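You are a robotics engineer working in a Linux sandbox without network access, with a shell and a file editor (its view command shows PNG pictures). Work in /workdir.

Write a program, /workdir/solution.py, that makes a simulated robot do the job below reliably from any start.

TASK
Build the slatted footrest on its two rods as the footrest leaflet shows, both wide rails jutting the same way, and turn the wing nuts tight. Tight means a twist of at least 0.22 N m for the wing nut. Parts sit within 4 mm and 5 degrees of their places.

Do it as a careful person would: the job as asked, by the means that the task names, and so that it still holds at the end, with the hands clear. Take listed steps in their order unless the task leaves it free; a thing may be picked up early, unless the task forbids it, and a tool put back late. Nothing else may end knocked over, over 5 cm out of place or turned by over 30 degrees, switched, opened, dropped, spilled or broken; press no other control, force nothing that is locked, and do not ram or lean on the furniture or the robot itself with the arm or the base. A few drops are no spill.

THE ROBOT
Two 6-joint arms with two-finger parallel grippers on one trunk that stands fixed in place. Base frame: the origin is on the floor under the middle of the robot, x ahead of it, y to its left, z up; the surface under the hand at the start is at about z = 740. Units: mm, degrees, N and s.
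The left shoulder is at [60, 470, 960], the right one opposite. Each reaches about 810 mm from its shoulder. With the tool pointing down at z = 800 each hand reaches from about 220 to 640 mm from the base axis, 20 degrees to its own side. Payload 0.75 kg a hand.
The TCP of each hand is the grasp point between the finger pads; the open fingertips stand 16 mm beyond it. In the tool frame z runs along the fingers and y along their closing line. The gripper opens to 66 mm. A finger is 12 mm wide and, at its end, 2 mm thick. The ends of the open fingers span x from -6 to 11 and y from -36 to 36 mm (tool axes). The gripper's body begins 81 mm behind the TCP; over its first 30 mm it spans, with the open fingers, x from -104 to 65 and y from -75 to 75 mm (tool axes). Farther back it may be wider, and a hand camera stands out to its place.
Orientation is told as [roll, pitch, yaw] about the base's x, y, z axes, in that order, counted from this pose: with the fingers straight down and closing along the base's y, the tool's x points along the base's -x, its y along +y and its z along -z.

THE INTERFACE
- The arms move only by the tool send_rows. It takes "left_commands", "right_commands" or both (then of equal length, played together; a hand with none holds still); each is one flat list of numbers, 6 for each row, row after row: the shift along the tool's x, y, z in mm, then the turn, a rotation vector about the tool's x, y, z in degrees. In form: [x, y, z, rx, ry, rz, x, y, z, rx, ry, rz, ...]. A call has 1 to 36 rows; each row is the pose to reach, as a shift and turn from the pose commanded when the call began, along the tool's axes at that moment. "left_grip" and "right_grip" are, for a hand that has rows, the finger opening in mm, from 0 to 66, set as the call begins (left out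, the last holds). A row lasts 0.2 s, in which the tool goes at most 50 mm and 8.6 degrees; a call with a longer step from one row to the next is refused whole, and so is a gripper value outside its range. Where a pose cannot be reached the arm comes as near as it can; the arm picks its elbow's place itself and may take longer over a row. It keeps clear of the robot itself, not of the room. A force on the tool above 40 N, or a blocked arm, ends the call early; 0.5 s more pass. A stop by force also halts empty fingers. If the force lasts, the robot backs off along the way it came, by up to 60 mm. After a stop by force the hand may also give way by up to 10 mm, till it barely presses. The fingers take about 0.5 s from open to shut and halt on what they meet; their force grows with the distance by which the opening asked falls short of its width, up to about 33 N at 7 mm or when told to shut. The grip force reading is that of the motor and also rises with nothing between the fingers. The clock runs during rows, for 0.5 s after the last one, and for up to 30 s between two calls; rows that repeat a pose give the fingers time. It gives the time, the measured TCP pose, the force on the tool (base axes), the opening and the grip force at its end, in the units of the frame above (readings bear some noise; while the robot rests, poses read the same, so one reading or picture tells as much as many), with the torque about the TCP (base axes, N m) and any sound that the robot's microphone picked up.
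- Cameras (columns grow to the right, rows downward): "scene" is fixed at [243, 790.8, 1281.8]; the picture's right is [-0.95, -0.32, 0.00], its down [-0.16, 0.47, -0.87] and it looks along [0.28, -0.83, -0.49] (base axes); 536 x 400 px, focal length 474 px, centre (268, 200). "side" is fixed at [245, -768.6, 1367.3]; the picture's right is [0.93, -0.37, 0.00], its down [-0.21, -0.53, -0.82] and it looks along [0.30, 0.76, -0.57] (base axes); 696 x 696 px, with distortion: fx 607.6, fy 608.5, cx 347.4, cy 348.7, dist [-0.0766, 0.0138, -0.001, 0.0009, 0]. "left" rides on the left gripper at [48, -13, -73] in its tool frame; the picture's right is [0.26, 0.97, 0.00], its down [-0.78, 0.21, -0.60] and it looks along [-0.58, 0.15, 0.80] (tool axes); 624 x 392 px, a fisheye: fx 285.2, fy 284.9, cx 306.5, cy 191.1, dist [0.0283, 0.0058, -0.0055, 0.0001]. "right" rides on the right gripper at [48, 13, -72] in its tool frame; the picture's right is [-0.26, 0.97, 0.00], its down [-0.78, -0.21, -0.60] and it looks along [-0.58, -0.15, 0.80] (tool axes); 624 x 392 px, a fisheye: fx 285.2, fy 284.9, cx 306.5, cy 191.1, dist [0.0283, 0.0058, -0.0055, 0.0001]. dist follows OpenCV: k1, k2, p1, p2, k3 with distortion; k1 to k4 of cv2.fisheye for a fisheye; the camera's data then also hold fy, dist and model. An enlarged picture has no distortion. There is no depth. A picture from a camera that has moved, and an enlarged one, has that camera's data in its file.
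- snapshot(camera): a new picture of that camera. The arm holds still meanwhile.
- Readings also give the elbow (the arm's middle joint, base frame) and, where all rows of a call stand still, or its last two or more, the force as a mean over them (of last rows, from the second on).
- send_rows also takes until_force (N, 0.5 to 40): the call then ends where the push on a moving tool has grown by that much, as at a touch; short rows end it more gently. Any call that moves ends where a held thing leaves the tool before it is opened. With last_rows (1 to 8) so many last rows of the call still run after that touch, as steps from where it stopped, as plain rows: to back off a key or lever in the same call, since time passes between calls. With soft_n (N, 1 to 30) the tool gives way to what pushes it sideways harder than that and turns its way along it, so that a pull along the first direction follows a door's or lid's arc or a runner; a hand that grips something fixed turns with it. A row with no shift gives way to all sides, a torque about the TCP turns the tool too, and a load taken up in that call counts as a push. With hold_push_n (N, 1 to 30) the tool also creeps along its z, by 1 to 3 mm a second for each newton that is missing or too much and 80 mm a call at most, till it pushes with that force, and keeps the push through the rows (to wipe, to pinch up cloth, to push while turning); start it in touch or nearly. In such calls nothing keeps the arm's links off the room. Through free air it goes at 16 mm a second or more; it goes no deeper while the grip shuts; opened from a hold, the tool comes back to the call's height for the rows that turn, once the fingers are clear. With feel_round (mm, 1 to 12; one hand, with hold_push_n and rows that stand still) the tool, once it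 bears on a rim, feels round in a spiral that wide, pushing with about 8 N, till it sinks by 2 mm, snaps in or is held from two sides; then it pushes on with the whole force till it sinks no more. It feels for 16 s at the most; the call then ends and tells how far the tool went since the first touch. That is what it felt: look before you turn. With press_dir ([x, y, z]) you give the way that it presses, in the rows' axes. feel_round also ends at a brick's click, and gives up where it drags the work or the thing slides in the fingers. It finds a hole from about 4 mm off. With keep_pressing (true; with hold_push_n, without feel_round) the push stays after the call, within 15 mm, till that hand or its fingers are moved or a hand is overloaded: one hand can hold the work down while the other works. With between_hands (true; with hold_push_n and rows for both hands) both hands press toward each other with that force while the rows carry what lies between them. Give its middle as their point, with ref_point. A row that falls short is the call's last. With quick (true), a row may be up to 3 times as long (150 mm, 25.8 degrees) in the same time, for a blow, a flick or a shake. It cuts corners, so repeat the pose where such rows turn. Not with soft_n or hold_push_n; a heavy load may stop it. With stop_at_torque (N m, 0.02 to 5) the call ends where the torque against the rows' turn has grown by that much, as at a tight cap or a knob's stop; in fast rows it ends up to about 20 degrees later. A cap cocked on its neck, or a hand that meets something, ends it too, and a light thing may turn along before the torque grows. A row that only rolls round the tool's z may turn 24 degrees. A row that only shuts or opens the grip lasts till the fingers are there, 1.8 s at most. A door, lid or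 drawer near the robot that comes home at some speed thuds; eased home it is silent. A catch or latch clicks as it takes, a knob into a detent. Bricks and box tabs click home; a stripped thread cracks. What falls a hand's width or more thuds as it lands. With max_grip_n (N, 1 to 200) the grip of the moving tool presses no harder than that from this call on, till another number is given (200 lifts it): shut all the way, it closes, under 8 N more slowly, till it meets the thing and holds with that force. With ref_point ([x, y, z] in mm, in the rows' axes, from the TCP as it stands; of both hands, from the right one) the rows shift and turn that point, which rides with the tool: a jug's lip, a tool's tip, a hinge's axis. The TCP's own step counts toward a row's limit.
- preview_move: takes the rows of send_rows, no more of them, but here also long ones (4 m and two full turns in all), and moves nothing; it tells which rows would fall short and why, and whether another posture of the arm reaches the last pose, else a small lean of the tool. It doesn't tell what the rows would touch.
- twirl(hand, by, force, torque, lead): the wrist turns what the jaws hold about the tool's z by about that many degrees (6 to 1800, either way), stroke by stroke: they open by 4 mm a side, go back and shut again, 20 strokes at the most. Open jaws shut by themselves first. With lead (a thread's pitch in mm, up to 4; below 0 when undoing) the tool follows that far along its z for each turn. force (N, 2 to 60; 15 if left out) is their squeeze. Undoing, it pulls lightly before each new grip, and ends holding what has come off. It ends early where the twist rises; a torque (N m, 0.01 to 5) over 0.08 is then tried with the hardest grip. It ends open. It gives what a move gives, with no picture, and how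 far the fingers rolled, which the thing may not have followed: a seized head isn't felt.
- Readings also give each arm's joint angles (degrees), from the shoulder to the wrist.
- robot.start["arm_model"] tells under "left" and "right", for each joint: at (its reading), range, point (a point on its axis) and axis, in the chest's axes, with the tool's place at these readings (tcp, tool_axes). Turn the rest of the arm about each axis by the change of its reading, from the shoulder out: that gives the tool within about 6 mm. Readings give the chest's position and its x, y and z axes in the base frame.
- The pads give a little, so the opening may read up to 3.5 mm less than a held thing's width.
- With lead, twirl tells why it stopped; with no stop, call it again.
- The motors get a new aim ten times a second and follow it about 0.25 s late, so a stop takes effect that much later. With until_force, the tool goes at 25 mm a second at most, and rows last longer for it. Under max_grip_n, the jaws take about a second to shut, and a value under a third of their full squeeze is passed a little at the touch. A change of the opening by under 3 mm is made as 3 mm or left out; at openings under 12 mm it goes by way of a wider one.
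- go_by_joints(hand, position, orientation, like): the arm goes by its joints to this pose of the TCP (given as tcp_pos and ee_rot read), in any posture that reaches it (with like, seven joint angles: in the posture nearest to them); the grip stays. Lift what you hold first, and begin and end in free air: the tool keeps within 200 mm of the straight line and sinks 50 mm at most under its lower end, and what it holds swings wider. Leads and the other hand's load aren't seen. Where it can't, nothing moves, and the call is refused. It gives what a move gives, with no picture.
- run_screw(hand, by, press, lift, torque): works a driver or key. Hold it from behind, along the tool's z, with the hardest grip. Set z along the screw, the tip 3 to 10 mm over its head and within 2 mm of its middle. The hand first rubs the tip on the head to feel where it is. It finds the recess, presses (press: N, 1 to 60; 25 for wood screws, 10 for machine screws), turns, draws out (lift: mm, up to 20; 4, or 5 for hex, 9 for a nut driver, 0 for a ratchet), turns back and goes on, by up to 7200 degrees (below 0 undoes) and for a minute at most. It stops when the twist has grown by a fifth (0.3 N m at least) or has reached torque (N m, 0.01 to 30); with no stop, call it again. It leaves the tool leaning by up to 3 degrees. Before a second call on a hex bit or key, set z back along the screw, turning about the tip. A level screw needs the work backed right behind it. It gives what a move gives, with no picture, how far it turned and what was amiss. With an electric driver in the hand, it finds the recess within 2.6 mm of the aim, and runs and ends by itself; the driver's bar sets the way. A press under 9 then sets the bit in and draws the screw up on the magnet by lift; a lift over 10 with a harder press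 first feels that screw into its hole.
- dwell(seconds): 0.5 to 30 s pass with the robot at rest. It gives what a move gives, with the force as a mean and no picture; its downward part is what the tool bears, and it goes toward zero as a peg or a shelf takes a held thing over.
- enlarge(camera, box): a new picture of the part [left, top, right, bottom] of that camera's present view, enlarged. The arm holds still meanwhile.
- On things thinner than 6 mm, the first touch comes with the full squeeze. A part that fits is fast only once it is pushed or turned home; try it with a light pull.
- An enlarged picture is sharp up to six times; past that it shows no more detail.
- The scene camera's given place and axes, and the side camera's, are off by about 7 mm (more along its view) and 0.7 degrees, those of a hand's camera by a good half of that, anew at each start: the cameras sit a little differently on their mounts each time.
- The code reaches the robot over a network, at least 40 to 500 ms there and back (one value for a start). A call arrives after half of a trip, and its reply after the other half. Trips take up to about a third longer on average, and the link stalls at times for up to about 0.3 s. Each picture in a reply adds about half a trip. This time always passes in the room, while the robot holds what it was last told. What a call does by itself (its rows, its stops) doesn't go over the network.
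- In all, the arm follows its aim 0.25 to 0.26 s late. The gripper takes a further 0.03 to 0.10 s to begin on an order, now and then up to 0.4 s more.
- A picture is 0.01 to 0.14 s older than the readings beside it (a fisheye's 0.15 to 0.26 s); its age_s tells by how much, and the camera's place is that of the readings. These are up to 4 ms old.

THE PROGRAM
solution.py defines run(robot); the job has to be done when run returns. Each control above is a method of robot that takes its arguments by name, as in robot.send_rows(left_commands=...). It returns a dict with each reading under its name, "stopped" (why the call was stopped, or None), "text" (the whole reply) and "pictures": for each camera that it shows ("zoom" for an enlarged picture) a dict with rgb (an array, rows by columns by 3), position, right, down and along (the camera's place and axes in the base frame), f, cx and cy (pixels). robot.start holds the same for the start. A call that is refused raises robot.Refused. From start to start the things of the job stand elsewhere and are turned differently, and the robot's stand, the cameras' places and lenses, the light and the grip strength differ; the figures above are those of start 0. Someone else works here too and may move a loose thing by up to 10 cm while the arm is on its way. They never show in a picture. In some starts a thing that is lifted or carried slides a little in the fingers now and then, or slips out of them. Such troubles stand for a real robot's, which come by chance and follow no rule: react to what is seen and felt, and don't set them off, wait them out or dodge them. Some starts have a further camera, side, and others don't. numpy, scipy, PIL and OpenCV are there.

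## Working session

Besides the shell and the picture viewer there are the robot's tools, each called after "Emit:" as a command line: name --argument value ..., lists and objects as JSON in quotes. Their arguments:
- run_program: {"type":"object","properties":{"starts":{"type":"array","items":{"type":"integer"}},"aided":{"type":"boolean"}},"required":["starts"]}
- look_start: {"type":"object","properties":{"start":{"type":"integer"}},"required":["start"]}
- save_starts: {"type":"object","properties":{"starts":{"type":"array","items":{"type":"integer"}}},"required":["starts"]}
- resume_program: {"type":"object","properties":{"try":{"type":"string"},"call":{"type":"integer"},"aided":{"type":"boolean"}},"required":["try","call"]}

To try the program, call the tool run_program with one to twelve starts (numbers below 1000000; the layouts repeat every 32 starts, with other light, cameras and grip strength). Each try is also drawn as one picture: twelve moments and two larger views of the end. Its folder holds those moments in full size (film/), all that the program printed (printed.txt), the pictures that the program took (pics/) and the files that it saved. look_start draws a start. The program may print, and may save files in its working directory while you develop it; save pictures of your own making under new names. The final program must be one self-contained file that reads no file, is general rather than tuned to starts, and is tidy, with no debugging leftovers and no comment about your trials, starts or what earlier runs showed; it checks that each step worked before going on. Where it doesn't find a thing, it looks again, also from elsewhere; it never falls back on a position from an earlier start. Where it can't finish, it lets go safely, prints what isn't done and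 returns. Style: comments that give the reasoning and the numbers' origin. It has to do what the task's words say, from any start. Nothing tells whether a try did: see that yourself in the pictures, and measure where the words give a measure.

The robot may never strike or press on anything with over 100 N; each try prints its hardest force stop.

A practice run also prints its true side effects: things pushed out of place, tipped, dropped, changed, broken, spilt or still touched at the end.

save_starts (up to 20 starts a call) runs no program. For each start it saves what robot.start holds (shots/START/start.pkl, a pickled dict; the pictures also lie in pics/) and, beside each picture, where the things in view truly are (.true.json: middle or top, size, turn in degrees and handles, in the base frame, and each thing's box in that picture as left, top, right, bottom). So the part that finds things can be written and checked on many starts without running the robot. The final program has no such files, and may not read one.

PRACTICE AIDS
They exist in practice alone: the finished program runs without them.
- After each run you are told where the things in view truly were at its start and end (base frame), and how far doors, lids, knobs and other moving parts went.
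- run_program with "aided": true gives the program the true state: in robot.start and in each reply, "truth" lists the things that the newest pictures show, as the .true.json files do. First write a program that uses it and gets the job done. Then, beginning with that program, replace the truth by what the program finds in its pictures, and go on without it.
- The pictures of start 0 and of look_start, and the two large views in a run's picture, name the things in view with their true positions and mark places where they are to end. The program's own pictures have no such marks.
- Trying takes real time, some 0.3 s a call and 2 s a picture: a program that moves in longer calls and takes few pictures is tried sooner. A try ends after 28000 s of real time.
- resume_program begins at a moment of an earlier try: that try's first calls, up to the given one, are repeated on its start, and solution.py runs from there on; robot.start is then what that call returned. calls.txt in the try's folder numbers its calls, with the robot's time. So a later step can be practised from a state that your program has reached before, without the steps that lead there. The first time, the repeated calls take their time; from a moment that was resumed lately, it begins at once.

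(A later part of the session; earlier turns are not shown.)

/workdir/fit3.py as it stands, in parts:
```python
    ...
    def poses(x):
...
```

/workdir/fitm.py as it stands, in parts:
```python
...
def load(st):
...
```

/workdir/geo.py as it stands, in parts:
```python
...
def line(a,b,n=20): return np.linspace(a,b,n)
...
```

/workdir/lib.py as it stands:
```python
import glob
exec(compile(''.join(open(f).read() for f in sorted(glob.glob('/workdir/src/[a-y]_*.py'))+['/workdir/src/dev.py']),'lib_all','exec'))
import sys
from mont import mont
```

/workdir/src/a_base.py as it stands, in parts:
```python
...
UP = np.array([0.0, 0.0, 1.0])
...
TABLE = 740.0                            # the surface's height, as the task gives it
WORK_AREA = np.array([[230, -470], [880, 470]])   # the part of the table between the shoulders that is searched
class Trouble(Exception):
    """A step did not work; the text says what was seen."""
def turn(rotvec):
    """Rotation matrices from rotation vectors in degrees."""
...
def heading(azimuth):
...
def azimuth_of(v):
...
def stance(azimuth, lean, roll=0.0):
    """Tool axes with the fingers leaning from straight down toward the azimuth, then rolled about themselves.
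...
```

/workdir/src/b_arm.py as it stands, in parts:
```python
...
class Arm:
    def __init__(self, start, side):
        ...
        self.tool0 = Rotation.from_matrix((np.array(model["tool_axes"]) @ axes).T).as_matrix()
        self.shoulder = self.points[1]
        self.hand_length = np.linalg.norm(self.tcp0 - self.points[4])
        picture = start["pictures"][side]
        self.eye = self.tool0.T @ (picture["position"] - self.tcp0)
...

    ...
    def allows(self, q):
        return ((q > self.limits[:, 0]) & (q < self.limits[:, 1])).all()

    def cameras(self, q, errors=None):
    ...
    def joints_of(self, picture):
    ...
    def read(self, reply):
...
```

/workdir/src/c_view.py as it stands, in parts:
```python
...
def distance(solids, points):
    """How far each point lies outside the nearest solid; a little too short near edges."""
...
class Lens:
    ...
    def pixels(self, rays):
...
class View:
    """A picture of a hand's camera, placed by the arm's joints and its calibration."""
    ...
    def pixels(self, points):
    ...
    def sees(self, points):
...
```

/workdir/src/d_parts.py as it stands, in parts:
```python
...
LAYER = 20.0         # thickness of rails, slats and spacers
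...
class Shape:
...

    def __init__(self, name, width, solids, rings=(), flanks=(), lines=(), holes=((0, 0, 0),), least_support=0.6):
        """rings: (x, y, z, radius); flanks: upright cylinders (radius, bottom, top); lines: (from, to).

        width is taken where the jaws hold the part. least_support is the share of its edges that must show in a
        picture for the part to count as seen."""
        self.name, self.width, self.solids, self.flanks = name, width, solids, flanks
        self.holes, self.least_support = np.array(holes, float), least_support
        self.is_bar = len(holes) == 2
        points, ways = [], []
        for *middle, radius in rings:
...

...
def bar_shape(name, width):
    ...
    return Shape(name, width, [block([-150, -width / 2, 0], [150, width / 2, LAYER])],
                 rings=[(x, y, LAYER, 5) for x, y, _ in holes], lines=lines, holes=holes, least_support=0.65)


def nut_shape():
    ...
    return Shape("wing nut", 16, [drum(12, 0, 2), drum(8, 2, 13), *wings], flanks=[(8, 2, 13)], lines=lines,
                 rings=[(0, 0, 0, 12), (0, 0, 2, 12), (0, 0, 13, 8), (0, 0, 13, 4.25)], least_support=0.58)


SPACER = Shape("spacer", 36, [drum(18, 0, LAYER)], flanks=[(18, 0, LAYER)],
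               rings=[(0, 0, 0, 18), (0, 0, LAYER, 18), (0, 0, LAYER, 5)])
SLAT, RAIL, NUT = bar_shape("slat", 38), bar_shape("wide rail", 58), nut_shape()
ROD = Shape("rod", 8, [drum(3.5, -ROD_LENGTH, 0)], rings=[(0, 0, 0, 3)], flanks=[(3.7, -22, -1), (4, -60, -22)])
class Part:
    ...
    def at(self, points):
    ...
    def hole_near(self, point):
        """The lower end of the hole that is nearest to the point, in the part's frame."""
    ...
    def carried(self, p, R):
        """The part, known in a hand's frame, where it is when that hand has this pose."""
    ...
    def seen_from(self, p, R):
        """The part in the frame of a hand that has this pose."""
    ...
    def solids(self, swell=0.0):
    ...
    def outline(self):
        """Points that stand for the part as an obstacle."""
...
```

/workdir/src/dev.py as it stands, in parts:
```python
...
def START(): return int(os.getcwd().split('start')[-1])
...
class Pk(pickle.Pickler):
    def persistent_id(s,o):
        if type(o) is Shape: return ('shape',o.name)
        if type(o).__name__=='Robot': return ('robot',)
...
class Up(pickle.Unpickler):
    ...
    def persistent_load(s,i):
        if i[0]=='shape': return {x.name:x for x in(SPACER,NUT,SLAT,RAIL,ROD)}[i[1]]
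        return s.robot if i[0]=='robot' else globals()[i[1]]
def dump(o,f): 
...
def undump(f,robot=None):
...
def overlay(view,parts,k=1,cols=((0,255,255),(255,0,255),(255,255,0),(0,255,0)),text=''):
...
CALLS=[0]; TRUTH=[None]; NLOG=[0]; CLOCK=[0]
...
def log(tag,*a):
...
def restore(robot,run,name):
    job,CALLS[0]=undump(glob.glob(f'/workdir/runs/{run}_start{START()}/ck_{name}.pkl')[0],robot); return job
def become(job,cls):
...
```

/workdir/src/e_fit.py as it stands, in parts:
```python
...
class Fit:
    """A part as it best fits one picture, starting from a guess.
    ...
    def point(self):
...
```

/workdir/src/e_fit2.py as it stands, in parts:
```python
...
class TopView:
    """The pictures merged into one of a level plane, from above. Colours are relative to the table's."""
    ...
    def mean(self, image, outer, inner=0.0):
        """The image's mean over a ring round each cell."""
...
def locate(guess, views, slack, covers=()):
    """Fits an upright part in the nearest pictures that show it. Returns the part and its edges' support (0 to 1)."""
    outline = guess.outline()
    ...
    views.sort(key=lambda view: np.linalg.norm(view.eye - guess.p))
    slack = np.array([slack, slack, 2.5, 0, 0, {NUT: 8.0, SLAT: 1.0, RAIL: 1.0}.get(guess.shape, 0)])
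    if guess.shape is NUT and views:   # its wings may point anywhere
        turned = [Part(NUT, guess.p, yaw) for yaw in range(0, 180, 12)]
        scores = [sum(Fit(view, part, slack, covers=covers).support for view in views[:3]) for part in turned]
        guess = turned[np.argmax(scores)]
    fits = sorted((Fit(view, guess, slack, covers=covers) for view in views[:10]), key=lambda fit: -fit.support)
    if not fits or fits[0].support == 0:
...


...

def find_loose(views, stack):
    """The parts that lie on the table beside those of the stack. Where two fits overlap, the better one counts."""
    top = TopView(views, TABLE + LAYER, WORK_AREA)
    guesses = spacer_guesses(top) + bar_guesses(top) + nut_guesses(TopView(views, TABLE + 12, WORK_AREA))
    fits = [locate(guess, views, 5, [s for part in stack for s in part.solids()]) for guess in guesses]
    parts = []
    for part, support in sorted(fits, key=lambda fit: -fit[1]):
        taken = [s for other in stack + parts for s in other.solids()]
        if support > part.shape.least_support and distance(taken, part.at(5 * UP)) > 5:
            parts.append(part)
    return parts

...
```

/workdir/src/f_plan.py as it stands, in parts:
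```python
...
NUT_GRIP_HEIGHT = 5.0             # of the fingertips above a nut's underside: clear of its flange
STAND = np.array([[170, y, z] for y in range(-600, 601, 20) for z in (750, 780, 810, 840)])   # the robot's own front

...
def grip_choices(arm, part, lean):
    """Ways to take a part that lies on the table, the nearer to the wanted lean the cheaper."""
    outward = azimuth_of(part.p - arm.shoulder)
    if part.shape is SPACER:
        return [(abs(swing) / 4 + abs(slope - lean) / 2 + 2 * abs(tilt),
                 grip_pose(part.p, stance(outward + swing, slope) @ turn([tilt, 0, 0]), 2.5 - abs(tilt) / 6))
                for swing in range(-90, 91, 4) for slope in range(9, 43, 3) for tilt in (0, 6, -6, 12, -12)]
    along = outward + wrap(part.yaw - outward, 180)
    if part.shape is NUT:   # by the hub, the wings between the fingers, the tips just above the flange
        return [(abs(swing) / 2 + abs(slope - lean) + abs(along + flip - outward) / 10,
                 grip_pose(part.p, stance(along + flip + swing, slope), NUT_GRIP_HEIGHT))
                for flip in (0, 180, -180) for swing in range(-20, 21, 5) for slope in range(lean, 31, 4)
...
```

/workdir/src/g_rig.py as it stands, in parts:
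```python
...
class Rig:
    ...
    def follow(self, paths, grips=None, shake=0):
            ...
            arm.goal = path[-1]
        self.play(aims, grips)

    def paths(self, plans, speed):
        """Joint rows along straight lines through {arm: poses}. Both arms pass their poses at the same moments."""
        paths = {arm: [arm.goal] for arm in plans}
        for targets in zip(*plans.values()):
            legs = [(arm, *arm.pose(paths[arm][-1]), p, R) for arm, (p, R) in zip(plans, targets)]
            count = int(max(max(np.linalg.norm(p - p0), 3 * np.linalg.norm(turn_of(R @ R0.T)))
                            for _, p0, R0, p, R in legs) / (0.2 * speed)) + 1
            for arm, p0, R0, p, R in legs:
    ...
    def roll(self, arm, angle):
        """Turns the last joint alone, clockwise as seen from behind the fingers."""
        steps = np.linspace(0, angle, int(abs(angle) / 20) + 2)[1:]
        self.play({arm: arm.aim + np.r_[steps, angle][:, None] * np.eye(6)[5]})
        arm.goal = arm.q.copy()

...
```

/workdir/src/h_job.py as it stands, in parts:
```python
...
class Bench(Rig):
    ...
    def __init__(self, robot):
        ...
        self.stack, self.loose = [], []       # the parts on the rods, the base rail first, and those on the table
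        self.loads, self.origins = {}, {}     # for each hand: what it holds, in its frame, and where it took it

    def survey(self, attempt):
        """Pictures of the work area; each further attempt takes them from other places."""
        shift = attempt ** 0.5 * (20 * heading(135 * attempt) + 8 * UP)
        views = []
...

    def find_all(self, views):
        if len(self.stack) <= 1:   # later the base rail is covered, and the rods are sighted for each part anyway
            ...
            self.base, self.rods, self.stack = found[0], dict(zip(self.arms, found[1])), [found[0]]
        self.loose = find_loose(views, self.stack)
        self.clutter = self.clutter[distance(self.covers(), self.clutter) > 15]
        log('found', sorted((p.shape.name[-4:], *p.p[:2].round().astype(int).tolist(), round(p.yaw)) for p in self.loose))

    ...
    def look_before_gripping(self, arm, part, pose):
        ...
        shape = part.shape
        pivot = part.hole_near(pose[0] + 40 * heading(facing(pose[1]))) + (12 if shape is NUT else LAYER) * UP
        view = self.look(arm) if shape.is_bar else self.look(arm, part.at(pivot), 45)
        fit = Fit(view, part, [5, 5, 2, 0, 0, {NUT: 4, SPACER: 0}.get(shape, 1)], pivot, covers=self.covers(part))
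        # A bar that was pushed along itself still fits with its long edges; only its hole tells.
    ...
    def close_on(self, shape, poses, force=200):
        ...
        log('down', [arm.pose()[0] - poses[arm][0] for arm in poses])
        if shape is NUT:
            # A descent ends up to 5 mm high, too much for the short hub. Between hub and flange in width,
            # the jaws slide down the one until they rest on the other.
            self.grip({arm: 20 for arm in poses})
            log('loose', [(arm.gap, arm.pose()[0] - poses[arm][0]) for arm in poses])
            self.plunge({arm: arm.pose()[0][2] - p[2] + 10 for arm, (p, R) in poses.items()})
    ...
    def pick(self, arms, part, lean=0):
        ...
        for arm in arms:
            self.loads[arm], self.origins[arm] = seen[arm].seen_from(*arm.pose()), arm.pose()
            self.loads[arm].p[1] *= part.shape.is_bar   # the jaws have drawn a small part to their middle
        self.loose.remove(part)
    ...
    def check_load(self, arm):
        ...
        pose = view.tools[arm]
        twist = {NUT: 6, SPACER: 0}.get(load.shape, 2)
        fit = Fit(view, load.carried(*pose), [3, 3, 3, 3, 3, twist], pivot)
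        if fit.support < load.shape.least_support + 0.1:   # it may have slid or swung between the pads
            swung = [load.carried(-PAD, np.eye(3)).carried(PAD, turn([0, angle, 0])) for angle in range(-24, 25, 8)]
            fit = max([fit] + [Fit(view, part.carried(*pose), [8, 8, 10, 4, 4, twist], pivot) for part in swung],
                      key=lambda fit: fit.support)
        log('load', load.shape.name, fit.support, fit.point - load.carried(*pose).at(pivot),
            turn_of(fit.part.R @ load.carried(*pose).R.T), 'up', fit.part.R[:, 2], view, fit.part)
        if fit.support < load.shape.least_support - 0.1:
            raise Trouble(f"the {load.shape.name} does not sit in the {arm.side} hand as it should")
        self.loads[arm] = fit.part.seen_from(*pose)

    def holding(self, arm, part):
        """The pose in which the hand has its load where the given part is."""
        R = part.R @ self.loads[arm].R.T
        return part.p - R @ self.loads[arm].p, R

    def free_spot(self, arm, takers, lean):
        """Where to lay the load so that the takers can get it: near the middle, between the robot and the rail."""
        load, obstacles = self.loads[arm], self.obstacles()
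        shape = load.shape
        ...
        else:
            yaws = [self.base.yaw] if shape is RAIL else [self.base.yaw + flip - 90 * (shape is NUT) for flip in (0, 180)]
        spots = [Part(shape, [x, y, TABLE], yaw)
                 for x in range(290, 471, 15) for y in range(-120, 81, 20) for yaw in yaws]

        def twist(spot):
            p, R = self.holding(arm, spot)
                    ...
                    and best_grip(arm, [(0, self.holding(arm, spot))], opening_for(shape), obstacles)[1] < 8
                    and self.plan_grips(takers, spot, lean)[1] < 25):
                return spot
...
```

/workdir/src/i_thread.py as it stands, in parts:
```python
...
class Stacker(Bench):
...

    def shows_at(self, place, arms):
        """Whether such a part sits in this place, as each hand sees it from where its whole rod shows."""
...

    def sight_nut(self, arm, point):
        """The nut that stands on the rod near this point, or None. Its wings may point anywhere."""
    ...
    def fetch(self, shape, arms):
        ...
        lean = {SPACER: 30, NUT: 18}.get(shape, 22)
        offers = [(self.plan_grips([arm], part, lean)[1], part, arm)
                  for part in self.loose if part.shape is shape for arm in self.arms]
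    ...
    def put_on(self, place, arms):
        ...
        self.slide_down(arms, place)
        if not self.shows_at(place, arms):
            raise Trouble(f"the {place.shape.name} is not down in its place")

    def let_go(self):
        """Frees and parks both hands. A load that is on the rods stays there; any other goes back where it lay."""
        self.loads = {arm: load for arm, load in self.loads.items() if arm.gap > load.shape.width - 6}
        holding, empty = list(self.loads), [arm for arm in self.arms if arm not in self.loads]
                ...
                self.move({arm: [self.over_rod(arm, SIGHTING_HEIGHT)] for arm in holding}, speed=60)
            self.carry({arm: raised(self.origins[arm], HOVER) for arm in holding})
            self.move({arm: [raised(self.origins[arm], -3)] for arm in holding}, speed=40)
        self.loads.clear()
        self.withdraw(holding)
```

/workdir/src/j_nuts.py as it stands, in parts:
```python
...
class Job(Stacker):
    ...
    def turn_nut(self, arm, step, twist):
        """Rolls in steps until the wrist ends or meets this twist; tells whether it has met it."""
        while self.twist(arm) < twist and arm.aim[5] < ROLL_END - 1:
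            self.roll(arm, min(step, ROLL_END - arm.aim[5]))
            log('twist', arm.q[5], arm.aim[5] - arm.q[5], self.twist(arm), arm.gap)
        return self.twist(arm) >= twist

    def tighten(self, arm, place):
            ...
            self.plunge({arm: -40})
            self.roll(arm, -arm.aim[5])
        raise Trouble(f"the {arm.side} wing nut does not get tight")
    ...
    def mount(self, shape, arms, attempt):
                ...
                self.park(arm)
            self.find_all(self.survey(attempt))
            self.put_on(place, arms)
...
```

View /workdir/v/m.png

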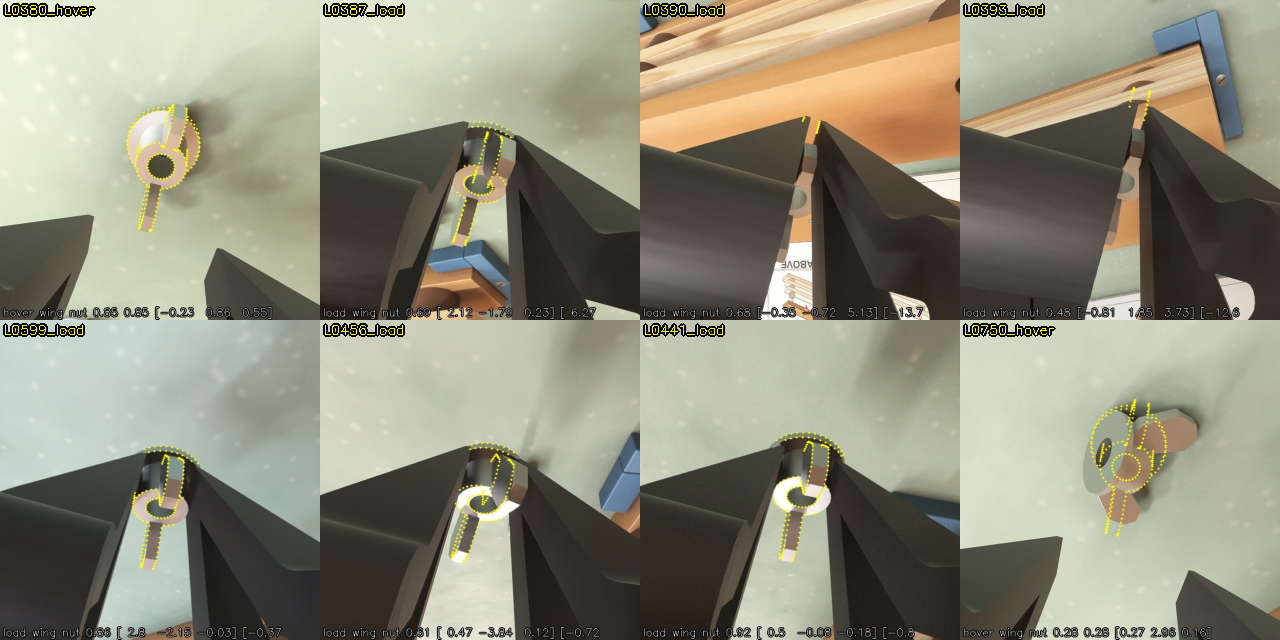

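```bash
cd /workdir; cp -r src /tmp/src_bak2; python3 - <<'E'
import re
def sub(f,a,b,n=1):
    f='src/'+f; s=open(f).read(); assert s.count(a)>=1,(f,a); assert n==0 or s.count(a)==n,(f,a,s.count(a)); open(f,'w').write(s.replace(a,b))
# ---- arm
sub('b_arm.py','''        self.shoulder = self.points[1]
''','''        self.shoulder = self.points[1]
        self.sense = np.sign(self.axes[5] @ self.tool0[:, 2])   # the two arms' last joints count opposite ways
''')
sub('b_arm.py','''        return ((q > self.limits[:, 0]) & (q < self.limits[:, 1])).all()
''','''        """Within the joints' ranges, and on the near side of the straight wrist, which rows can't steer through."""
        return ((q > self.limits[:, 0]) & (q < self.limits[:, 1])).all() and (q[..., 4] > 5).all() and (abs(q[..., 3]) < 130).all()
''')
# ---- rig
sub('g_rig.py','''        self.play(aims, grips)

    def paths''','''        self.play(aims, grips)
        # Sag and the intended touches leave a hand up to 15 mm off. Farther off, the commanded pose is in doubt.
        astray = [arm for arm in paths if np.linalg.norm(arm.pose()[0] - arm.pose(arm.goal)[0]) > 25]
        for arm in astray:
            self.sync(arm)
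        if astray:
            raise Trouble(f"the {astray[0].side} hand did not get where it was sent")

    def paths''')
sub('g_rig.py','''        """Turns the last joint alone, clockwise as seen from behind the fingers."""
        steps = np.linspace(0, angle, int(abs(angle) / 20) + 2)[1:]
        self.play({arm: arm.aim + np.r_[steps, angle][:, None] * np.eye(6)[5]})
''','''        """Turns the last joint alone to this angle, which counts clockwise as seen from behind the fingers."""
        change = arm.sense * angle - arm.aim[5]
        steps = np.linspace(0, change, int(abs(change) / 20) + 2)[1:]
        self.play({arm: arm.aim + np.r_[steps, change][:, None] * np.eye(6)[5]})
''')
sub('j_nuts.py','''        while self.twist(arm) < twist and arm.aim[5] < ROLL_END - 1:
            self.roll(arm, min(step, ROLL_END - arm.aim[5]))
            log('twist', arm.q[5], arm.aim[5] - arm.q[5], self.twist(arm), arm.gap)
''','''        while self.twist(arm) < twist and arm.sense * arm.aim[5] < ROLL_END - 1:
            self.roll(arm, min(arm.sense * arm.aim[5] + step, ROLL_END))
            log('twist', arm.sense * arm.q[5], arm.sense * (arm.aim[5] - arm.q[5]), self.twist(arm), arm.gap)
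''')
sub('j_nuts.py','self.roll(arm, -arm.aim[5])','self.roll(arm, 0)')
# ---- shapes
sub('d_parts.py','''    def __init__(self, name, width, solids, rings=(), flanks=(), lines=(), holes=((0, 0, 0),), least_support=0.6):
        """rings: (x, y, z, radius); flanks: upright cylinders (radius, bottom, top); lines: (from, to).

        width is taken where the jaws hold the part. least_support is the share of its edges that must show in a
        picture for the part to count as seen."""
        self.name, self.width, self.solids, self.flanks = name, width, solids, flanks
        self.holes, self.least_support = np.array(holes, float), least_support
        self.is_bar = len(holes) == 2
''','''    def __init__(self, name, width, solids, rings=(), flanks=(), lines=(), holes=((0, 0, 0),), least_support=0.6,
                 twist=0.0, period=0):
        """rings: (x, y, z, radius); flanks: upright cylinders (radius, bottom, top); lines: (from, to).

        width is taken where the jaws hold the part. least_support is the share of its edges that must show in a
        picture for the part to count as seen. twist is how far (degrees) a fit may turn it about the upright;
        where a first guess tells nothing of that turn, period is the range to search."""
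        self.name, self.width, self.solids, self.flanks = name, width, solids, flanks
        self.holes, self.least_support, self.twist, self.period = np.array(holes, float), least_support, twist, period
        self.is_bar, self.kind = len(holes) == 2, self
''')
sub('d_parts.py','holes=holes, least_support=0.65)','holes=holes, least_support=0.65, twist=1.5)')
sub('d_parts.py','''(0, 0, 13, 4.25)], least_support=0.58)''','''(0, 0, 13, 4.25)],
                 least_support=0.58, twist=6.0, period=180)''')
open('src/d_parts.py','a').write('''

class Tipped(Shape):
    """A small part that has fallen on its side, its top toward -x. The origin is on the table under the grip."""

    def __init__(self, kind, tilt, held_at, width, period):
        """tilt is its axis's angle from upright; the jaws take it across that axis, held_at mm from the underside."""
        self.body = Part(kind, [0, 0, 0], 90)
        self.body.R = turn([0, -tilt, 0]) @ self.body.R
        self.body.p = -self.body.at(held_at * UP) * (1, 1, 0) - self.body.outline()[:, 2].min() * UP
        super().__init__("tipped " + kind.name, width, self.body.solids(), least_support=kind.least_support,
                         twist=6.0, period=period)
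        self.kind, self.points = kind, self.body.outline()

    def edges(self, eye):
        points, ways = self.kind.edges((eye - self.body.p) @ self.body.R)
        return self.body.at(points), ways @ self.body.R.T


# A tipped nut rests on its flange's rim and both wings, and is taken by the wings' ends.
TIPPED = {SPACER: Tipped(SPACER, 90, LAYER / 2, 36, 180), NUT: Tipped(NUT, 115, 17, 39.4, 360)}
''')
# ---- finding
sub('e_fit2.py','''    slack = np.array([slack, slack, 2.5, 0, 0, {NUT: 8.0, SLAT: 1.0, RAIL: 1.0}.get(guess.shape, 0)])
    if guess.shape is NUT and views:   # its wings may point anywhere
        turned = [Part(NUT, guess.p, yaw) for yaw in range(0, 180, 12)]
        scores = [sum(Fit(view, part, slack, covers=covers).support for view in views[:3]) for part in turned]
        guess = turned[np.argmax(scores)]
''','''    slack = np.array([slack, slack, 2.5, 0, 0, guess.shape.twist])
    if guess.shape.period:
        middle = guess.shape.points[:, 0].mean()
        turned = [Part(guess.shape, guess.p - middle * heading(yaw), yaw) for yaw in range(0, guess.shape.period, 12)]
        guess = max(turned, key=lambda part: sum(Fit(view, part, slack, covers=covers).support for view in views[:3]))
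''')
sub('e_fit2.py','"""Fits an upright part in','"""Fits a resting part in')
sub('e_fit2.py','''def find_loose(views, stack):
    """The parts that lie on the table beside those of the stack. Where two fits overlap, the better one counts."""
''','''def find_loose(views, stack, may_be_tipped):
    """The parts that lie on the table beside those of the stack. Where two fits overlap, the better one counts."""
''')
sub('e_fit2.py','''    fits = [locate(guess, views, 5, [s for part in stack for s in part.solids()]) for guess in guesses]
''','''    covers = [s for part in stack for s in part.solids()]
    fits = [locate(guess, views, 5, covers) for guess in guesses]
    if may_be_tipped:
        fits += [locate(Part(TIPPED[guess.shape], guess.p), views, 7, covers)
                 for guess, (_, support) in zip(guesses, fits) if guess.shape in TIPPED and support < 0.75]
''')
sub('e_fit2.py','''        if support > part.shape.least_support and distance(taken, part.at(5 * UP)) > 5:
''','''        if support > part.shape.least_support and distance(taken, part.outline().mean(0)) > 5:
''')
# ---- planning
sub('f_plan.py','''    outward = azimuth_of(part.p - arm.shoulder)
    if part.shape is SPACER:
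''','''    outward = azimuth_of(part.p - arm.shoulder)
    if isinstance(part.shape, Tipped):   # to be stood up it needs the whole lean, from the side of its top
        depth = 3 if part.shape.kind is NUT else 8   # the pads reach the wings' ends, or the spacer's middle
        return [(abs(slope - lean) * 2 + flip * (part.shape.period == 360), grip_pose(part.p, stance(part.yaw + flip, slope), depth))
                for flip in (0, 180) for slope in range(lean, -31, -12)]
    if part.shape is SPACER:
''')
sub('f_plan.py','''                 grip_pose(part.p, stance(along + flip + swing, slope), NUT_GRIP_HEIGHT))''','''                 grip_pose(part.p + NUT_AHEAD * heading(along + flip + swing), stance(along + flip + swing, slope), NUT_GRIP_HEIGHT))''')
sub('f_plan.py','''grip_pose(part.p, stance(part.yaw + flip, slope), depth))''','''
                 grip_pose(part.p + ahead * heading(part.yaw + flip), stance(part.yaw + flip, slope), depth))''')
sub('f_plan.py','''(part.shape.period == 360), 
''','''(part.shape.kind is NUT),
''')
sub('f_plan.py','''        depth = 3 if part.shape.kind is NUT else 8   # the pads reach the wings' ends, or the spacer's middle
''','''        depth, ahead = (3, NUT_AHEAD) if part.shape.kind is NUT else (8, 2)   # for the wings' ends, or the middle
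''')
sub('f_plan.py','''STAND = np''','''NUT_AHEAD = 3.5                   # the pads' middle is behind the roll axis, and the last plunge swings back too
STAND = np''')
# ---- bench
sub('h_job.py','''    def find_all(self, views):''','''    def find_all(self, views, may_be_tipped=False):''')
sub('h_job.py','find_loose(views, self.stack)','find_loose(views, self.stack, may_be_tipped)')
sub('h_job.py',"sorted((p.shape.name[-4:],","sorted((p.shape.name[0]+p.shape.name[-3:],")
sub('h_job.py',"{NUT: 4, SPACER: 0}.get(shape, 1)]","shape.twist]")
sub('h_job.py',"(12 if shape is NUT else LAYER) * UP","(12 if shape.kind is NUT else LAYER) * UP")
sub('h_job.py','''        if shape is NUT:
            # A descent ends up to 5 mm high, too much for the short hub. Between hub and flange in width,
            # the jaws slide down the one until they rest on the other.
            self.grip({arm: 20 for arm in poses})
''','''        if shape.kind is NUT:
            # A descent ends up to 5 mm high, too much for so low a part. Nearly shut, the jaws slide down beside
            # it until they rest on its flange, or on the table where it is tipped.
            self.grip({arm: shape.width + 4 for arm in poses})
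''')
sub('h_job.py','''            self.loads[arm], self.origins[arm] = seen[arm].seen_from(*arm.pose()), arm.pose()
''','''            self.loads[arm], self.origins[arm] = seen[arm].seen_from(*arm.pose()), seen[arm]
''')
sub('h_job.py',"# for each hand: what it holds, in its frame, and where it took it","# for each hand: what it holds, in its frame, and as it lay")
sub('h_job.py','''        twist = {NUT: 6, SPACER: 0}.get(load.shape, 2)
''','''        twist = load.shape.twist
''')
sub('h_job.py','''            swung = [load.carried(-PAD, np.eye(3)).carried(PAD, turn([0, angle, 0])) for angle in range(-24, 25, 8)]
''','''            turns = [[0, angle, 0] for angle in range(-24, 25, 8)] + [[0, 0, 2.5 * twist], [0, 0, -2.5 * twist]]
            swung = [load.carried(-PAD, np.eye(3)).carried(PAD, turn(change)) for change in turns]
''')
sub('h_job.py',''''up', fit.part.R[:, 2], view, fit.part)''',''''up', fit.part.R[:, 2], 'in', fit.part.seen_from(*pose).at(pivot), arm.gap, view, fit.part)''')
sub('h_job.py','''        self.loads[arm] = fit.part.seen_from(*pose)

''','''        self.loads[arm] = fit.part.seen_from(*pose)
        if arm.gap < load.shape.width - 4.5:
            raise Trouble(f"the {load.shape.name} is slipping out of the {arm.side} hand")

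''')
sub('h_job.py','''    def free_spot(self, arm, takers, lean):
        """Where to lay the load so that the takers can get it: near the middle, between the robot and the rail."""
''','''    def free_spot(self, arm, takers, lean, pitch=0):
        """Where to lay the load so that the takers can get it: near the middle, between the robot and the rail.

        With a pitch, the load is set down turned by that much about the jaws' closing line."""
''')
sub('h_job.py','''        else:
            yaws = [self.base.yaw] if shape is RAIL else [self.base.yaw + flip - 90 * (shape is NUT) for flip in (0, 180)]
        spots = [Part(shape, [x, y, TABLE], yaw)
                 for x in range(290, 471, 15) for y in range(-120, 81, 20) for yaw in yaws]
''','''        elif isinstance(shape, Tipped):
            yaws = range(0, 360, 30)
        else:
            yaws = [self.base.yaw] if shape is RAIL else [self.base.yaw + flip - 90 * (shape is NUT) for flip in (0, 180)]
        pitched = Part(shape, [0, 0, 0]).carried(0, turn([0, pitch, 0]))
        spots = [pitched.carried(np.array([x, y, TABLE - pitched.outline()[:, 2].min()]), turn([0, 0, yaw]))
                 for x in range(290, 471, 15) for y in range(-120, 81, 20) for yaw in yaws]
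''')
open('src/h_job.py','a').write('''
    def stand_up(self, part):
        """Takes a tipped part with the hand leaning one way and sets it down leaning the other way.

        The camera allows a lean of 42 degrees over the table, the housing opposite it 35. That leaves a nut 38
        degrees short of upright, and from within 55 it rocks onto its flange by itself."""
        costs = {arm: self.plan_grips([arm], part, 42)[1] for arm in self.arms}
        arm = min(costs, key=costs.get)
        if costs[arm] >= 24:   # it doesn't lie right for the whole lean
            self.pick([arm], part, 42)
            part = self.lay_down(arm, self.free_spot(arm, [arm], 42))
        self.pick([arm], part, 42)
        spot = self.free_spot(arm, [], 0, 42 + 35)
        self.lay_down(arm, spot)
        body = part.shape.body.carried(spot.p, spot.R)
        self.loose[-1] = Part(body.shape, [*body.p[:2], TABLE], body.yaw)
        self.park(arm)
''')
sub('h_job.py',"and self.plan_grips(takers, spot, lean)[1] < 25):","and self.plan_grips(takers, spot, lean)[1] < 22):")
# ---- stacker
s=open('src/i_thread.py').read()
a=s.index('    def shows_at('); b=s.index('    def sight_nut(')
s=s[:a]+'''    def lift_of(self, place, arm):
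        """How far above its place such a part sits on this arm's rod; None where none shows."""
        tip = self.rods[arm].p
        outward = azimuth_of(tip - arm.shoulder)
        self.travel(arm, (tip - 80 * heading(outward) + 55 * UP, stance(outward, 10)))
        if place.shape is NUT:
            return None if self.sight_nut(arm, place.p - 3 * UP) is None else 0.0
        pivot = place.hole_near(tip) + LAYER * UP
        view = self.look(arm, (place.at(pivot) + tip) / 2, 65)
        fit = Fit(view, place, [2, 2, 3, 0, 0, 0.5], pivot, 55, self.covers())
        if fit.support < 0.72:   # a bar that hangs is askew, by up to the 6 degrees that its holes allow
            higher = [place.carried(lift * UP, np.eye(3)) for lift in np.arange(0, tip[2] - place.p[2] - 10, 5)]
            fit = max((Fit(view, part, [2, 2, 3, 3, 3, 0.5], pivot, 55, self.covers()) for part in higher),
                      key=lambda fit: fit.support)
        log('mounted', fit.support, fit.point - place.at(pivot), view, fit.part)
        return fit.point[2] - place.at(pivot)[2] if fit.support > 0.62 else None

    def press_down(self, place, arm, start, end):
        """Pushes a part down its rod with the fingertips, from one height above its place to another."""
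        if place.shape.is_bar:
            pose = end_grip_choices(place, place.hole_near(arm.shoulder))[0][1]
        else:
            outward = azimuth_of(place.p - arm.shoulder)
            pose = grip_pose(place.p - 15 * heading(outward), stance(outward, 26))
        self.travel(arm, raised(pose, LAYER + start + 20), 12)
        self.move({arm: [raised(pose, LAYER + end - 6)]}, speed=30)
        self.move({arm: [(pose[0] + (self.rods[arm].p[2] + 30 - pose[0][2]) * UP, pose[1])]})

    def settle(self, place, arms):
        """Tells whether such a part is on these rods, and sees to it that it is down in its place."""
        for _ in range(8):
            lifts = {arm: self.lift_of(place, arm) for arm in arms}
            if all(lift is None for lift in lifts.values()):
                return False
            if None not in lifts.values():
                high = max(lifts, key=lifts.get)
                if lifts[high] < 4:
                    return True
                # Askew, a bar wedges on the rods. Made level, it slides again.
                self.press_down(place, high, lifts[high], max(0.0, min(lifts.values()) - 8))
        raise Trouble(f"the {place.shape.name} is on the rods but not down in its place")

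'''+s[b:]
open('src/i_thread.py','w').write(s)
sub('i_thread.py','''        offers = [(self.plan_grips([arm], part, lean)[1], part, arm)''','''        about = [part for part in self.loose if part.shape.kind is shape]
        if about and not any(part.shape is shape for part in about):
            self.stand_up(about[0])
        offers = [(self.plan_grips([arm], part, lean)[1], part, arm)''')
sub('i_thread.py','''        if not self.shows_at(place, arms):
            raise Trouble(f"the {place.shape.name} is not down in its place")''','''        if not self.settle(place, arms):
            raise Trouble(f"the {place.shape.name} does not show on its rod")''')
sub('i_thread.py',"if arm.gap > load.shape.width - 6}","if arm.gap > 2}")
sub('i_thread.py','''            self.carry({arm: raised(self.origins[arm], HOVER) for arm in holding})
            self.move({arm: [raised(self.origins[arm], -3)] for arm in holding}, speed=40)
''','''            poses = {arm: self.holding(arm, self.origins[arm]) for arm in holding}
            self.carry({arm: raised(pose, HOVER) for arm, pose in poses.items()})
            self.move({arm: [raised(pose, -3)] for arm, pose in poses.items()}, speed=40)
''')
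sub('j_nuts.py','self.shows_at(','self.settle(')
sub('j_nuts.py','self.find_all(self.survey(attempt))','self.find_all(self.survey(attempt), may_be_tipped=True)')
sub('h_job.py',"shift = attempt ** 0.5 * (20 * heading(135 * attempt) + 8 * UP)","shift = (25 * heading(135 * attempt) + 12 * UP) * (attempt > 0)")
sub('dev.py',"if type(o) is Shape: return","if isinstance(o,Shape): return")
sub('dev.py',"in(SPACER,NUT,SLAT,RAIL,ROD)}","in(SPACER,NUT,SLAT,RAIL,ROD,*TIPPED.values())}")
sub('dev.py',"    job,CALLS[0]=undump(glob.glob(f'/workdir/runs/{run}_start{START()}/ck_{name}.pkl')[0],robot); return job",
"    job,CALLS[0]=undump(glob.glob(f'/workdir/runs/{run}_start{START()}/ck_{name}.pkl')[0],robot); job.left.sense,job.right.sense=-1,1; return job")
E
cat t9.py | head -30; sed -n '/def grip_choices/,/^def end/p' src/f_plan.py
```

```text
from lib import *
def load_views(run,m):
    fs=sorted(glob.glob(f'runs/{run}/pics/*_left.png')+glob.glob(f'runs/{run}/pics/*_right.png')); fs=[f for f in fs if not os.path.basename(f).startswith('000')][:24]
    P=[]
    for f in fs:
        d=json.load(open(f[:-4]+'.json')); d={k:(np.array(v) if isinstance(v,list) else v) for k,v in d.items()}; d['rgb']=cv2.imread(f)[...,::-1].copy(); P.append(d)
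    views=[]
    for a in m.arms: a.q=a.at.copy(); a.gap=12
    for l,r in zip(P[::2],P[1::2]):
        m.left.q=m.left.joints_of(l); m.right.q=m.right.joints_of(r); views+=[View(m.left,l,m.right),View(m.right,r,m.left)]
    return views
if __name__=='__main__':
    m,_=undump('runs/021_start2/ck_survey.pkl'); views=load_views('021_start2',m)
    top=TopView(views,760,WORK_AREA)
    for g in bar_guesses(top): p,s=locate(g,views,5); print(g.shape.name,g.p,g.yaw,p.p,s)
    hole = top.mean(top.light, 10, 6.5) - top.mean(top.light, 3)
    wood = ((top.red > 0.04) & (top.blue < -0.06) & (top.light > -0.5)).astype(float)
    cv2.imwrite('v/a.png',np.c_[(top.light*100+150).clip(0,255),wood*255,(hole*300).clip(0,255)][::-1].astype(np.uint8))
def grip_choices(arm, part, lean):
    """Ways to take a part that lies on the table, the nearer to the wanted lean the cheaper."""
    outward = azimuth_of(part.p - arm.shoulder)
    if isinstance(part.shape, Tipped):   # to be stood up it needs the whole lean, from the side of its top
        depth, ahead = (3, NUT_AHEAD) if part.shape.kind is NUT else (8, 2)   # for the wings' ends, or the middle
        return [(abs(slope - lean) * 2 + flip * (part.shape.kind is NUT),
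                 grip_pose(part.p + ahead * heading(part.yaw + flip), stance(part.yaw + flip, slope), depth))
                for flip in (0, 180) for slope in range(lean, -31, -12)]
    if part.shape is SPACER:
        return [(abs(swing) / 4 + abs(slope - lean) / 2 + 2 * abs(tilt),
                 grip_pose(part.p, stance(outward + swing, slope) @ turn([tilt, 0, 0]), 2.5 - abs(tilt) / 6))
                for swing in range(-90, 91, 4) for slope in range(9, 43, 3) for tilt in (0, 6, -6, 12, -12)]
    along = outward + wrap(part.yaw - outward, 180)
    if part.shape is NUT:   # by the hub, the wings between the fingers, the tips just above the flange
        return [(abs(swing) / 2 + abs(slope - lean) + abs(along + flip - outward) / 10,
                 grip_pose(part.p + NUT_AHEAD * heading(along + flip + swing), stance(along + flip + swing, slope), NUT_GRIP_HEIGHT))
                for flip in (0, 180, -180) for swing in range(-20, 21, 5) for slope in range(lean, 31, 4)
                if abs(along + flip + swing - outward) < 150]
    return [(back + abs(slope - lean), grip_pose(part.p - back * heading(along), stance(along, slope)))
            for back in range(0, 61, 5) for slope in range(10, 39, 4)]


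def end_grip_choices(bar, hole):
```

```bash
cd /workdir; python3 - <<'E'
def sub(f,a,b,n=1):
    f='src/'+f; s=open(f).read(); assert s.count(a)==n,(f,a,s.count(a)); open(f,'w').write(s.replace(a,b))
sub('h_job.py','''        spot = self.free_spot(arm, [], 0, 42 + 35)
''','''        fingers = self.loads[arm].R[2]   # their direction in the part's frame
        lean = np.degrees(np.arctan2(fingers[0], -fingers[2]))
        spot = self.free_spot(arm, [], 0, lean + np.copysign(35, lean))
''')
E
cat > /tmp/sub.py <<'E'
def sub(f,a,b,n=1):
    f='/workdir/src/'+f; s=open(f).read(); assert s.count(a)==n,(f,a,s.count(a)); open(f,'w').write(s.replace(a,b))
E
cat > lv.py <<'E'
from lib import *
def load_pic(f):
    d=json.load(open(f[:-4]+'.json')); d={k:(np.array(v) if isinstance(v,list) else v) for k,v in d.items()}; d['rgb']=cv2.imread(f)[...,::-1].copy(); return d
def surveys(run):
    fs=sorted(glob.glob(f'/workdir/runs/{run}/pics/*.png'),key=lambda f:int(os.path.basename(f).split('_')[0]))[0:]
    fs=[f for f in fs if not os.path.basename(f).startswith('000')]
    kinds=''.join({'left':'l','right':'r'}.get(f[:-4].split('_')[-1],'z') for f in fs)
    import re
    return [fs[m.end()-24:m.end()] for m in re.finditer('(lr){12,}',kinds)]
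def views_of(fs,m):
    P=[load_pic(f) for f in fs]; views=[]
    for a in m.arms: a.q=a.at.copy(); a.gap=12
    for l,r in zip(P[::2],P[1::2]):
        m.left.q=m.left.joints_of(l); m.right.q=m.right.joints_of(r); views+=[View(m.left,l,m.right),View(m.right,r,m.left)]
    return views
def ck(run,name):
    m,_=undump(f'/workdir/runs/{run}/ck_{name}.pkl'); m.left.sense,m.right.sense=-1,1; return m
E
cat > /tmp/a.py <<'E'
import sys; sys.path.insert(0,'/workdir')
from lv import *
for run,name in (('031_start2','s9'),('031_start3','s9'),('031_start5','s0'),('031_start7','s2')):
    m=ck(run,name)
    for fs in surveys(run)[1:4]:
        views=views_of(fs,m); t=time.time()
        L=find_loose(views,m.stack,True); t=time.time()-t
        print(run,'%.1fs'%t,[(p.shape.name,p.p.round().tolist(),round(p.yaw),round(locate(p,views,2,m.covers())[1],2)) for p in L if p.shape.kind is NUT or p.shape.kind is not p.shape],len(L))
        for p in L:
            if isinstance(p.shape,Tipped) and run=='031_start2': m.loose=L; dump((m,p),'/tmp/tip.pkl'); v=min((v for v in views if v.sees(p.p[None])[0]),key=lambda v:np.linalg.norm(v.eye-p.p)); u=v.pixels(p.p)*5; cv2.imwrite('/workdir/v/a.png',overlay(v,[p],5)[max(0,int(u[1])-200):int(u[1])+200,max(0,int(u[0])-200):int(u[0])+200])
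E
python3 /tmp/a.py
```

```text
031_start2 34.1s [('wing nut', [467.0, 173.0, 740.0], 122, np.float64(0.84))] 1
031_start2 34.8s [('tipped spacer', [539.0, 471.0, 742.0], 157, np.float64(0.56)), ('tipped spacer', [790.0, -179.0, 744.0], 93, np.float64(0.58))] 2
031_start2 37.1s [('tipped spacer', [542.0, 474.0, 741.0], 155, np.float64(0.71)), ('tipped wing nut', [434.0, -10.0, 740.0], -179, np.float64(0.6))] 2
031_start3 38.5s [('wing nut', [372.0, 259.0, 740.0], 75, np.float64(0.77)), ('tipped spacer', [556.0, 473.0, 741.0], 152, np.float64(0.69))] 2
031_start5 29.4s [('wing nut', [450.0, 217.0, 740.0], 75, np.float64(0.75)), ('wing nut', [468.0, 153.0, 740.0], 92, np.float64(0.82))] 11
031_start7 32.3s [('wing nut', [441.0, 202.0, 740.0], 80, np.float64(0.78)), ('wing nut', [431.0, 335.0, 740.0], 90, np.float64(0.8)), ('tipped wing nut', [694.0, -408.0, 740.0], -96, np.float64(0.6))] 10
031_start7 32.6s [('wing nut', [441.0, 202.0, 740.0], 81, np.float64(0.82)), ('wing nut', [431.0, 335.0, 740.0], 91, np.float64(0.7))] 8
031_start7 30.7s [('wing nut', [441.0, 203.0, 740.0], 80, np.float64(0.82)), ('wing nut', [431.0, 335.0, 740.0], 91, np.float64(0.83))] 7
```

```bash
cd /workdir; cat > /tmp/a.py <<'E'
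import sys; sys.path.insert(0,'/workdir')
from lv import *
m=ck('031_start2','s9'); ims=[]
for k,fs in enumerate(surveys('031_start2')[1:4]):
    views=views_of(fs,m); t=time.time()
    top=TopView(views,TABLE+12,WORK_AREA); print('top',time.time()-t)
    g=nut_guesses(top); print([p.p[:2].tolist() for p in g]); print('sp',[p.p[:2].tolist() for p in spacer_guesses(TopView(views,TABLE+20,WORK_AREA))])
    true=Part(TIPPED[NUT],[434,-10,740],-179); t=time.time()
    p,s=locate(Part(TIPPED[NUT],[430,-12,740]),views,7,m.covers()); print(p.p,p.yaw,s,time.time()-t)
    vs=sorted((v for v in views if v.sees(true.outline()).mean()>.3),key=lambda v:np.linalg.norm(v.eye-true.p))[:6]
    for v in vs:
        f=Fit(v,true,[3,3,2,0,0,6]); u=v.pixels(true.p)*5
        im=cv2.copyMakeBorder(overlay(v,[f.part],5),200,200,200,200,0)[int(u[1])+95:int(u[1])+305,int(u[0])+95:int(u[0])+305].copy()
        cv2.putText(im,'%.2f %d'%(f.support,np.linalg.norm(v.eye-true.p)),(3,20),0,.6,(0,0,255),2); ims.append(im)
cv2.imwrite('v/a.png',np.vstack([np.hstack(ims[i:i+6]) for i in range(0,18,6)]))
import cProfile; cProfile.run('locate(Part(TIPPED[NUT],[430,-12,740]),views,7,m.covers())',sort='tottime')
E
python3 /tmp/a.py | head -40
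```

```text
top 2.584496021270752
[[467.0, 173.5], [695.0, -416.0], [653.0, -416.0], [533.0, -416.0], [782.0, -411.5], [750.5, 209.5]]
sp [[779.0, 118.0], [656.0, 112.0], [755.0, 73.0], [879.5, 202.0], [537.5, 469.0], [528.5, -80.0], [593.0, 469.0], [533.0, 181.0], [617.0, 100.0], [468.5, 175.0], [780.5, -44.0], [567.5, -111.5], [620.0, -39.5], [591.5, -56.0]]
[434.26  -9.62 739.65] -179.15124779505868 0.7863421368140993 1.777879238128662
top 2.3870339393615723
[[590.0, -414.5], [570.5, -414.5], [672.5, -414.5], [513.5, -414.5], [740.0, -410.0], [788.0, -410.0]]
sp [[783.5, 122.5], [537.5, 469.0], [755.0, 74.5], [818.0, 113.5], [588.5, 469.0], [627.5, 143.5], [609.5, 139.0], [566.0, 167.5], [528.5, 143.5], [782.0, -47.0], [539.0, 166.0], [789.5, -173.0], [629.0, 34.0], [609.5, -23.0]]
[434.28 -10.33 739.96] -179.4444286361827 0.715531368517991 2.2556684017181396
top 2.4268407821655273
[[731.0, -416.0], [809.0, -413.0], [521.0, 197.5], [584.0, -416.0], [510.5, -414.5], [426.5, -15.5]]
sp [[516.5, -75.5], [855.5, 202.0], [570.5, -108.5], [588.5, 469.0], [537.5, 469.0], [776.0, -161.0], [782.0, 205.0], [540.5, -110.0], [753.5, 73.0], [531.5, 151.0], [776.0, 116.5], [779.0, -44.0], [543.5, 175.0], [618.5, 136.0]]
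[434.34 -10.26 739.79] -179.52920769872847 0.7044668395782031 1.9153575897216797Traceback (most recent call last):
  File "/tmp/a.py", line 15, in <module>
    cv2.imwrite('v/a.png',np.vstack([np.hstack(ims[i:i+6]) for i in range(0,18,6)]))
                          ~~~~~~~~~^^^^^^^^^^^^^^^^^^^^^^^^^^^^^^^^^^^^^^^^^^^^^^^^
    return _nx.concatenate(arrs, 0, dtype=dtype, casting=casting)
           ~~~~~~~~~~~~~~~^^^^^^^^^^^^^^^^^^^^^^^^^^^^^^^^^^^^^^^
ValueError: all the input array dimensions except for the concatenation axis must match exactly, but along dimension 1, the array at index 0 has size 1260 and the array at index 2 has size 840
```

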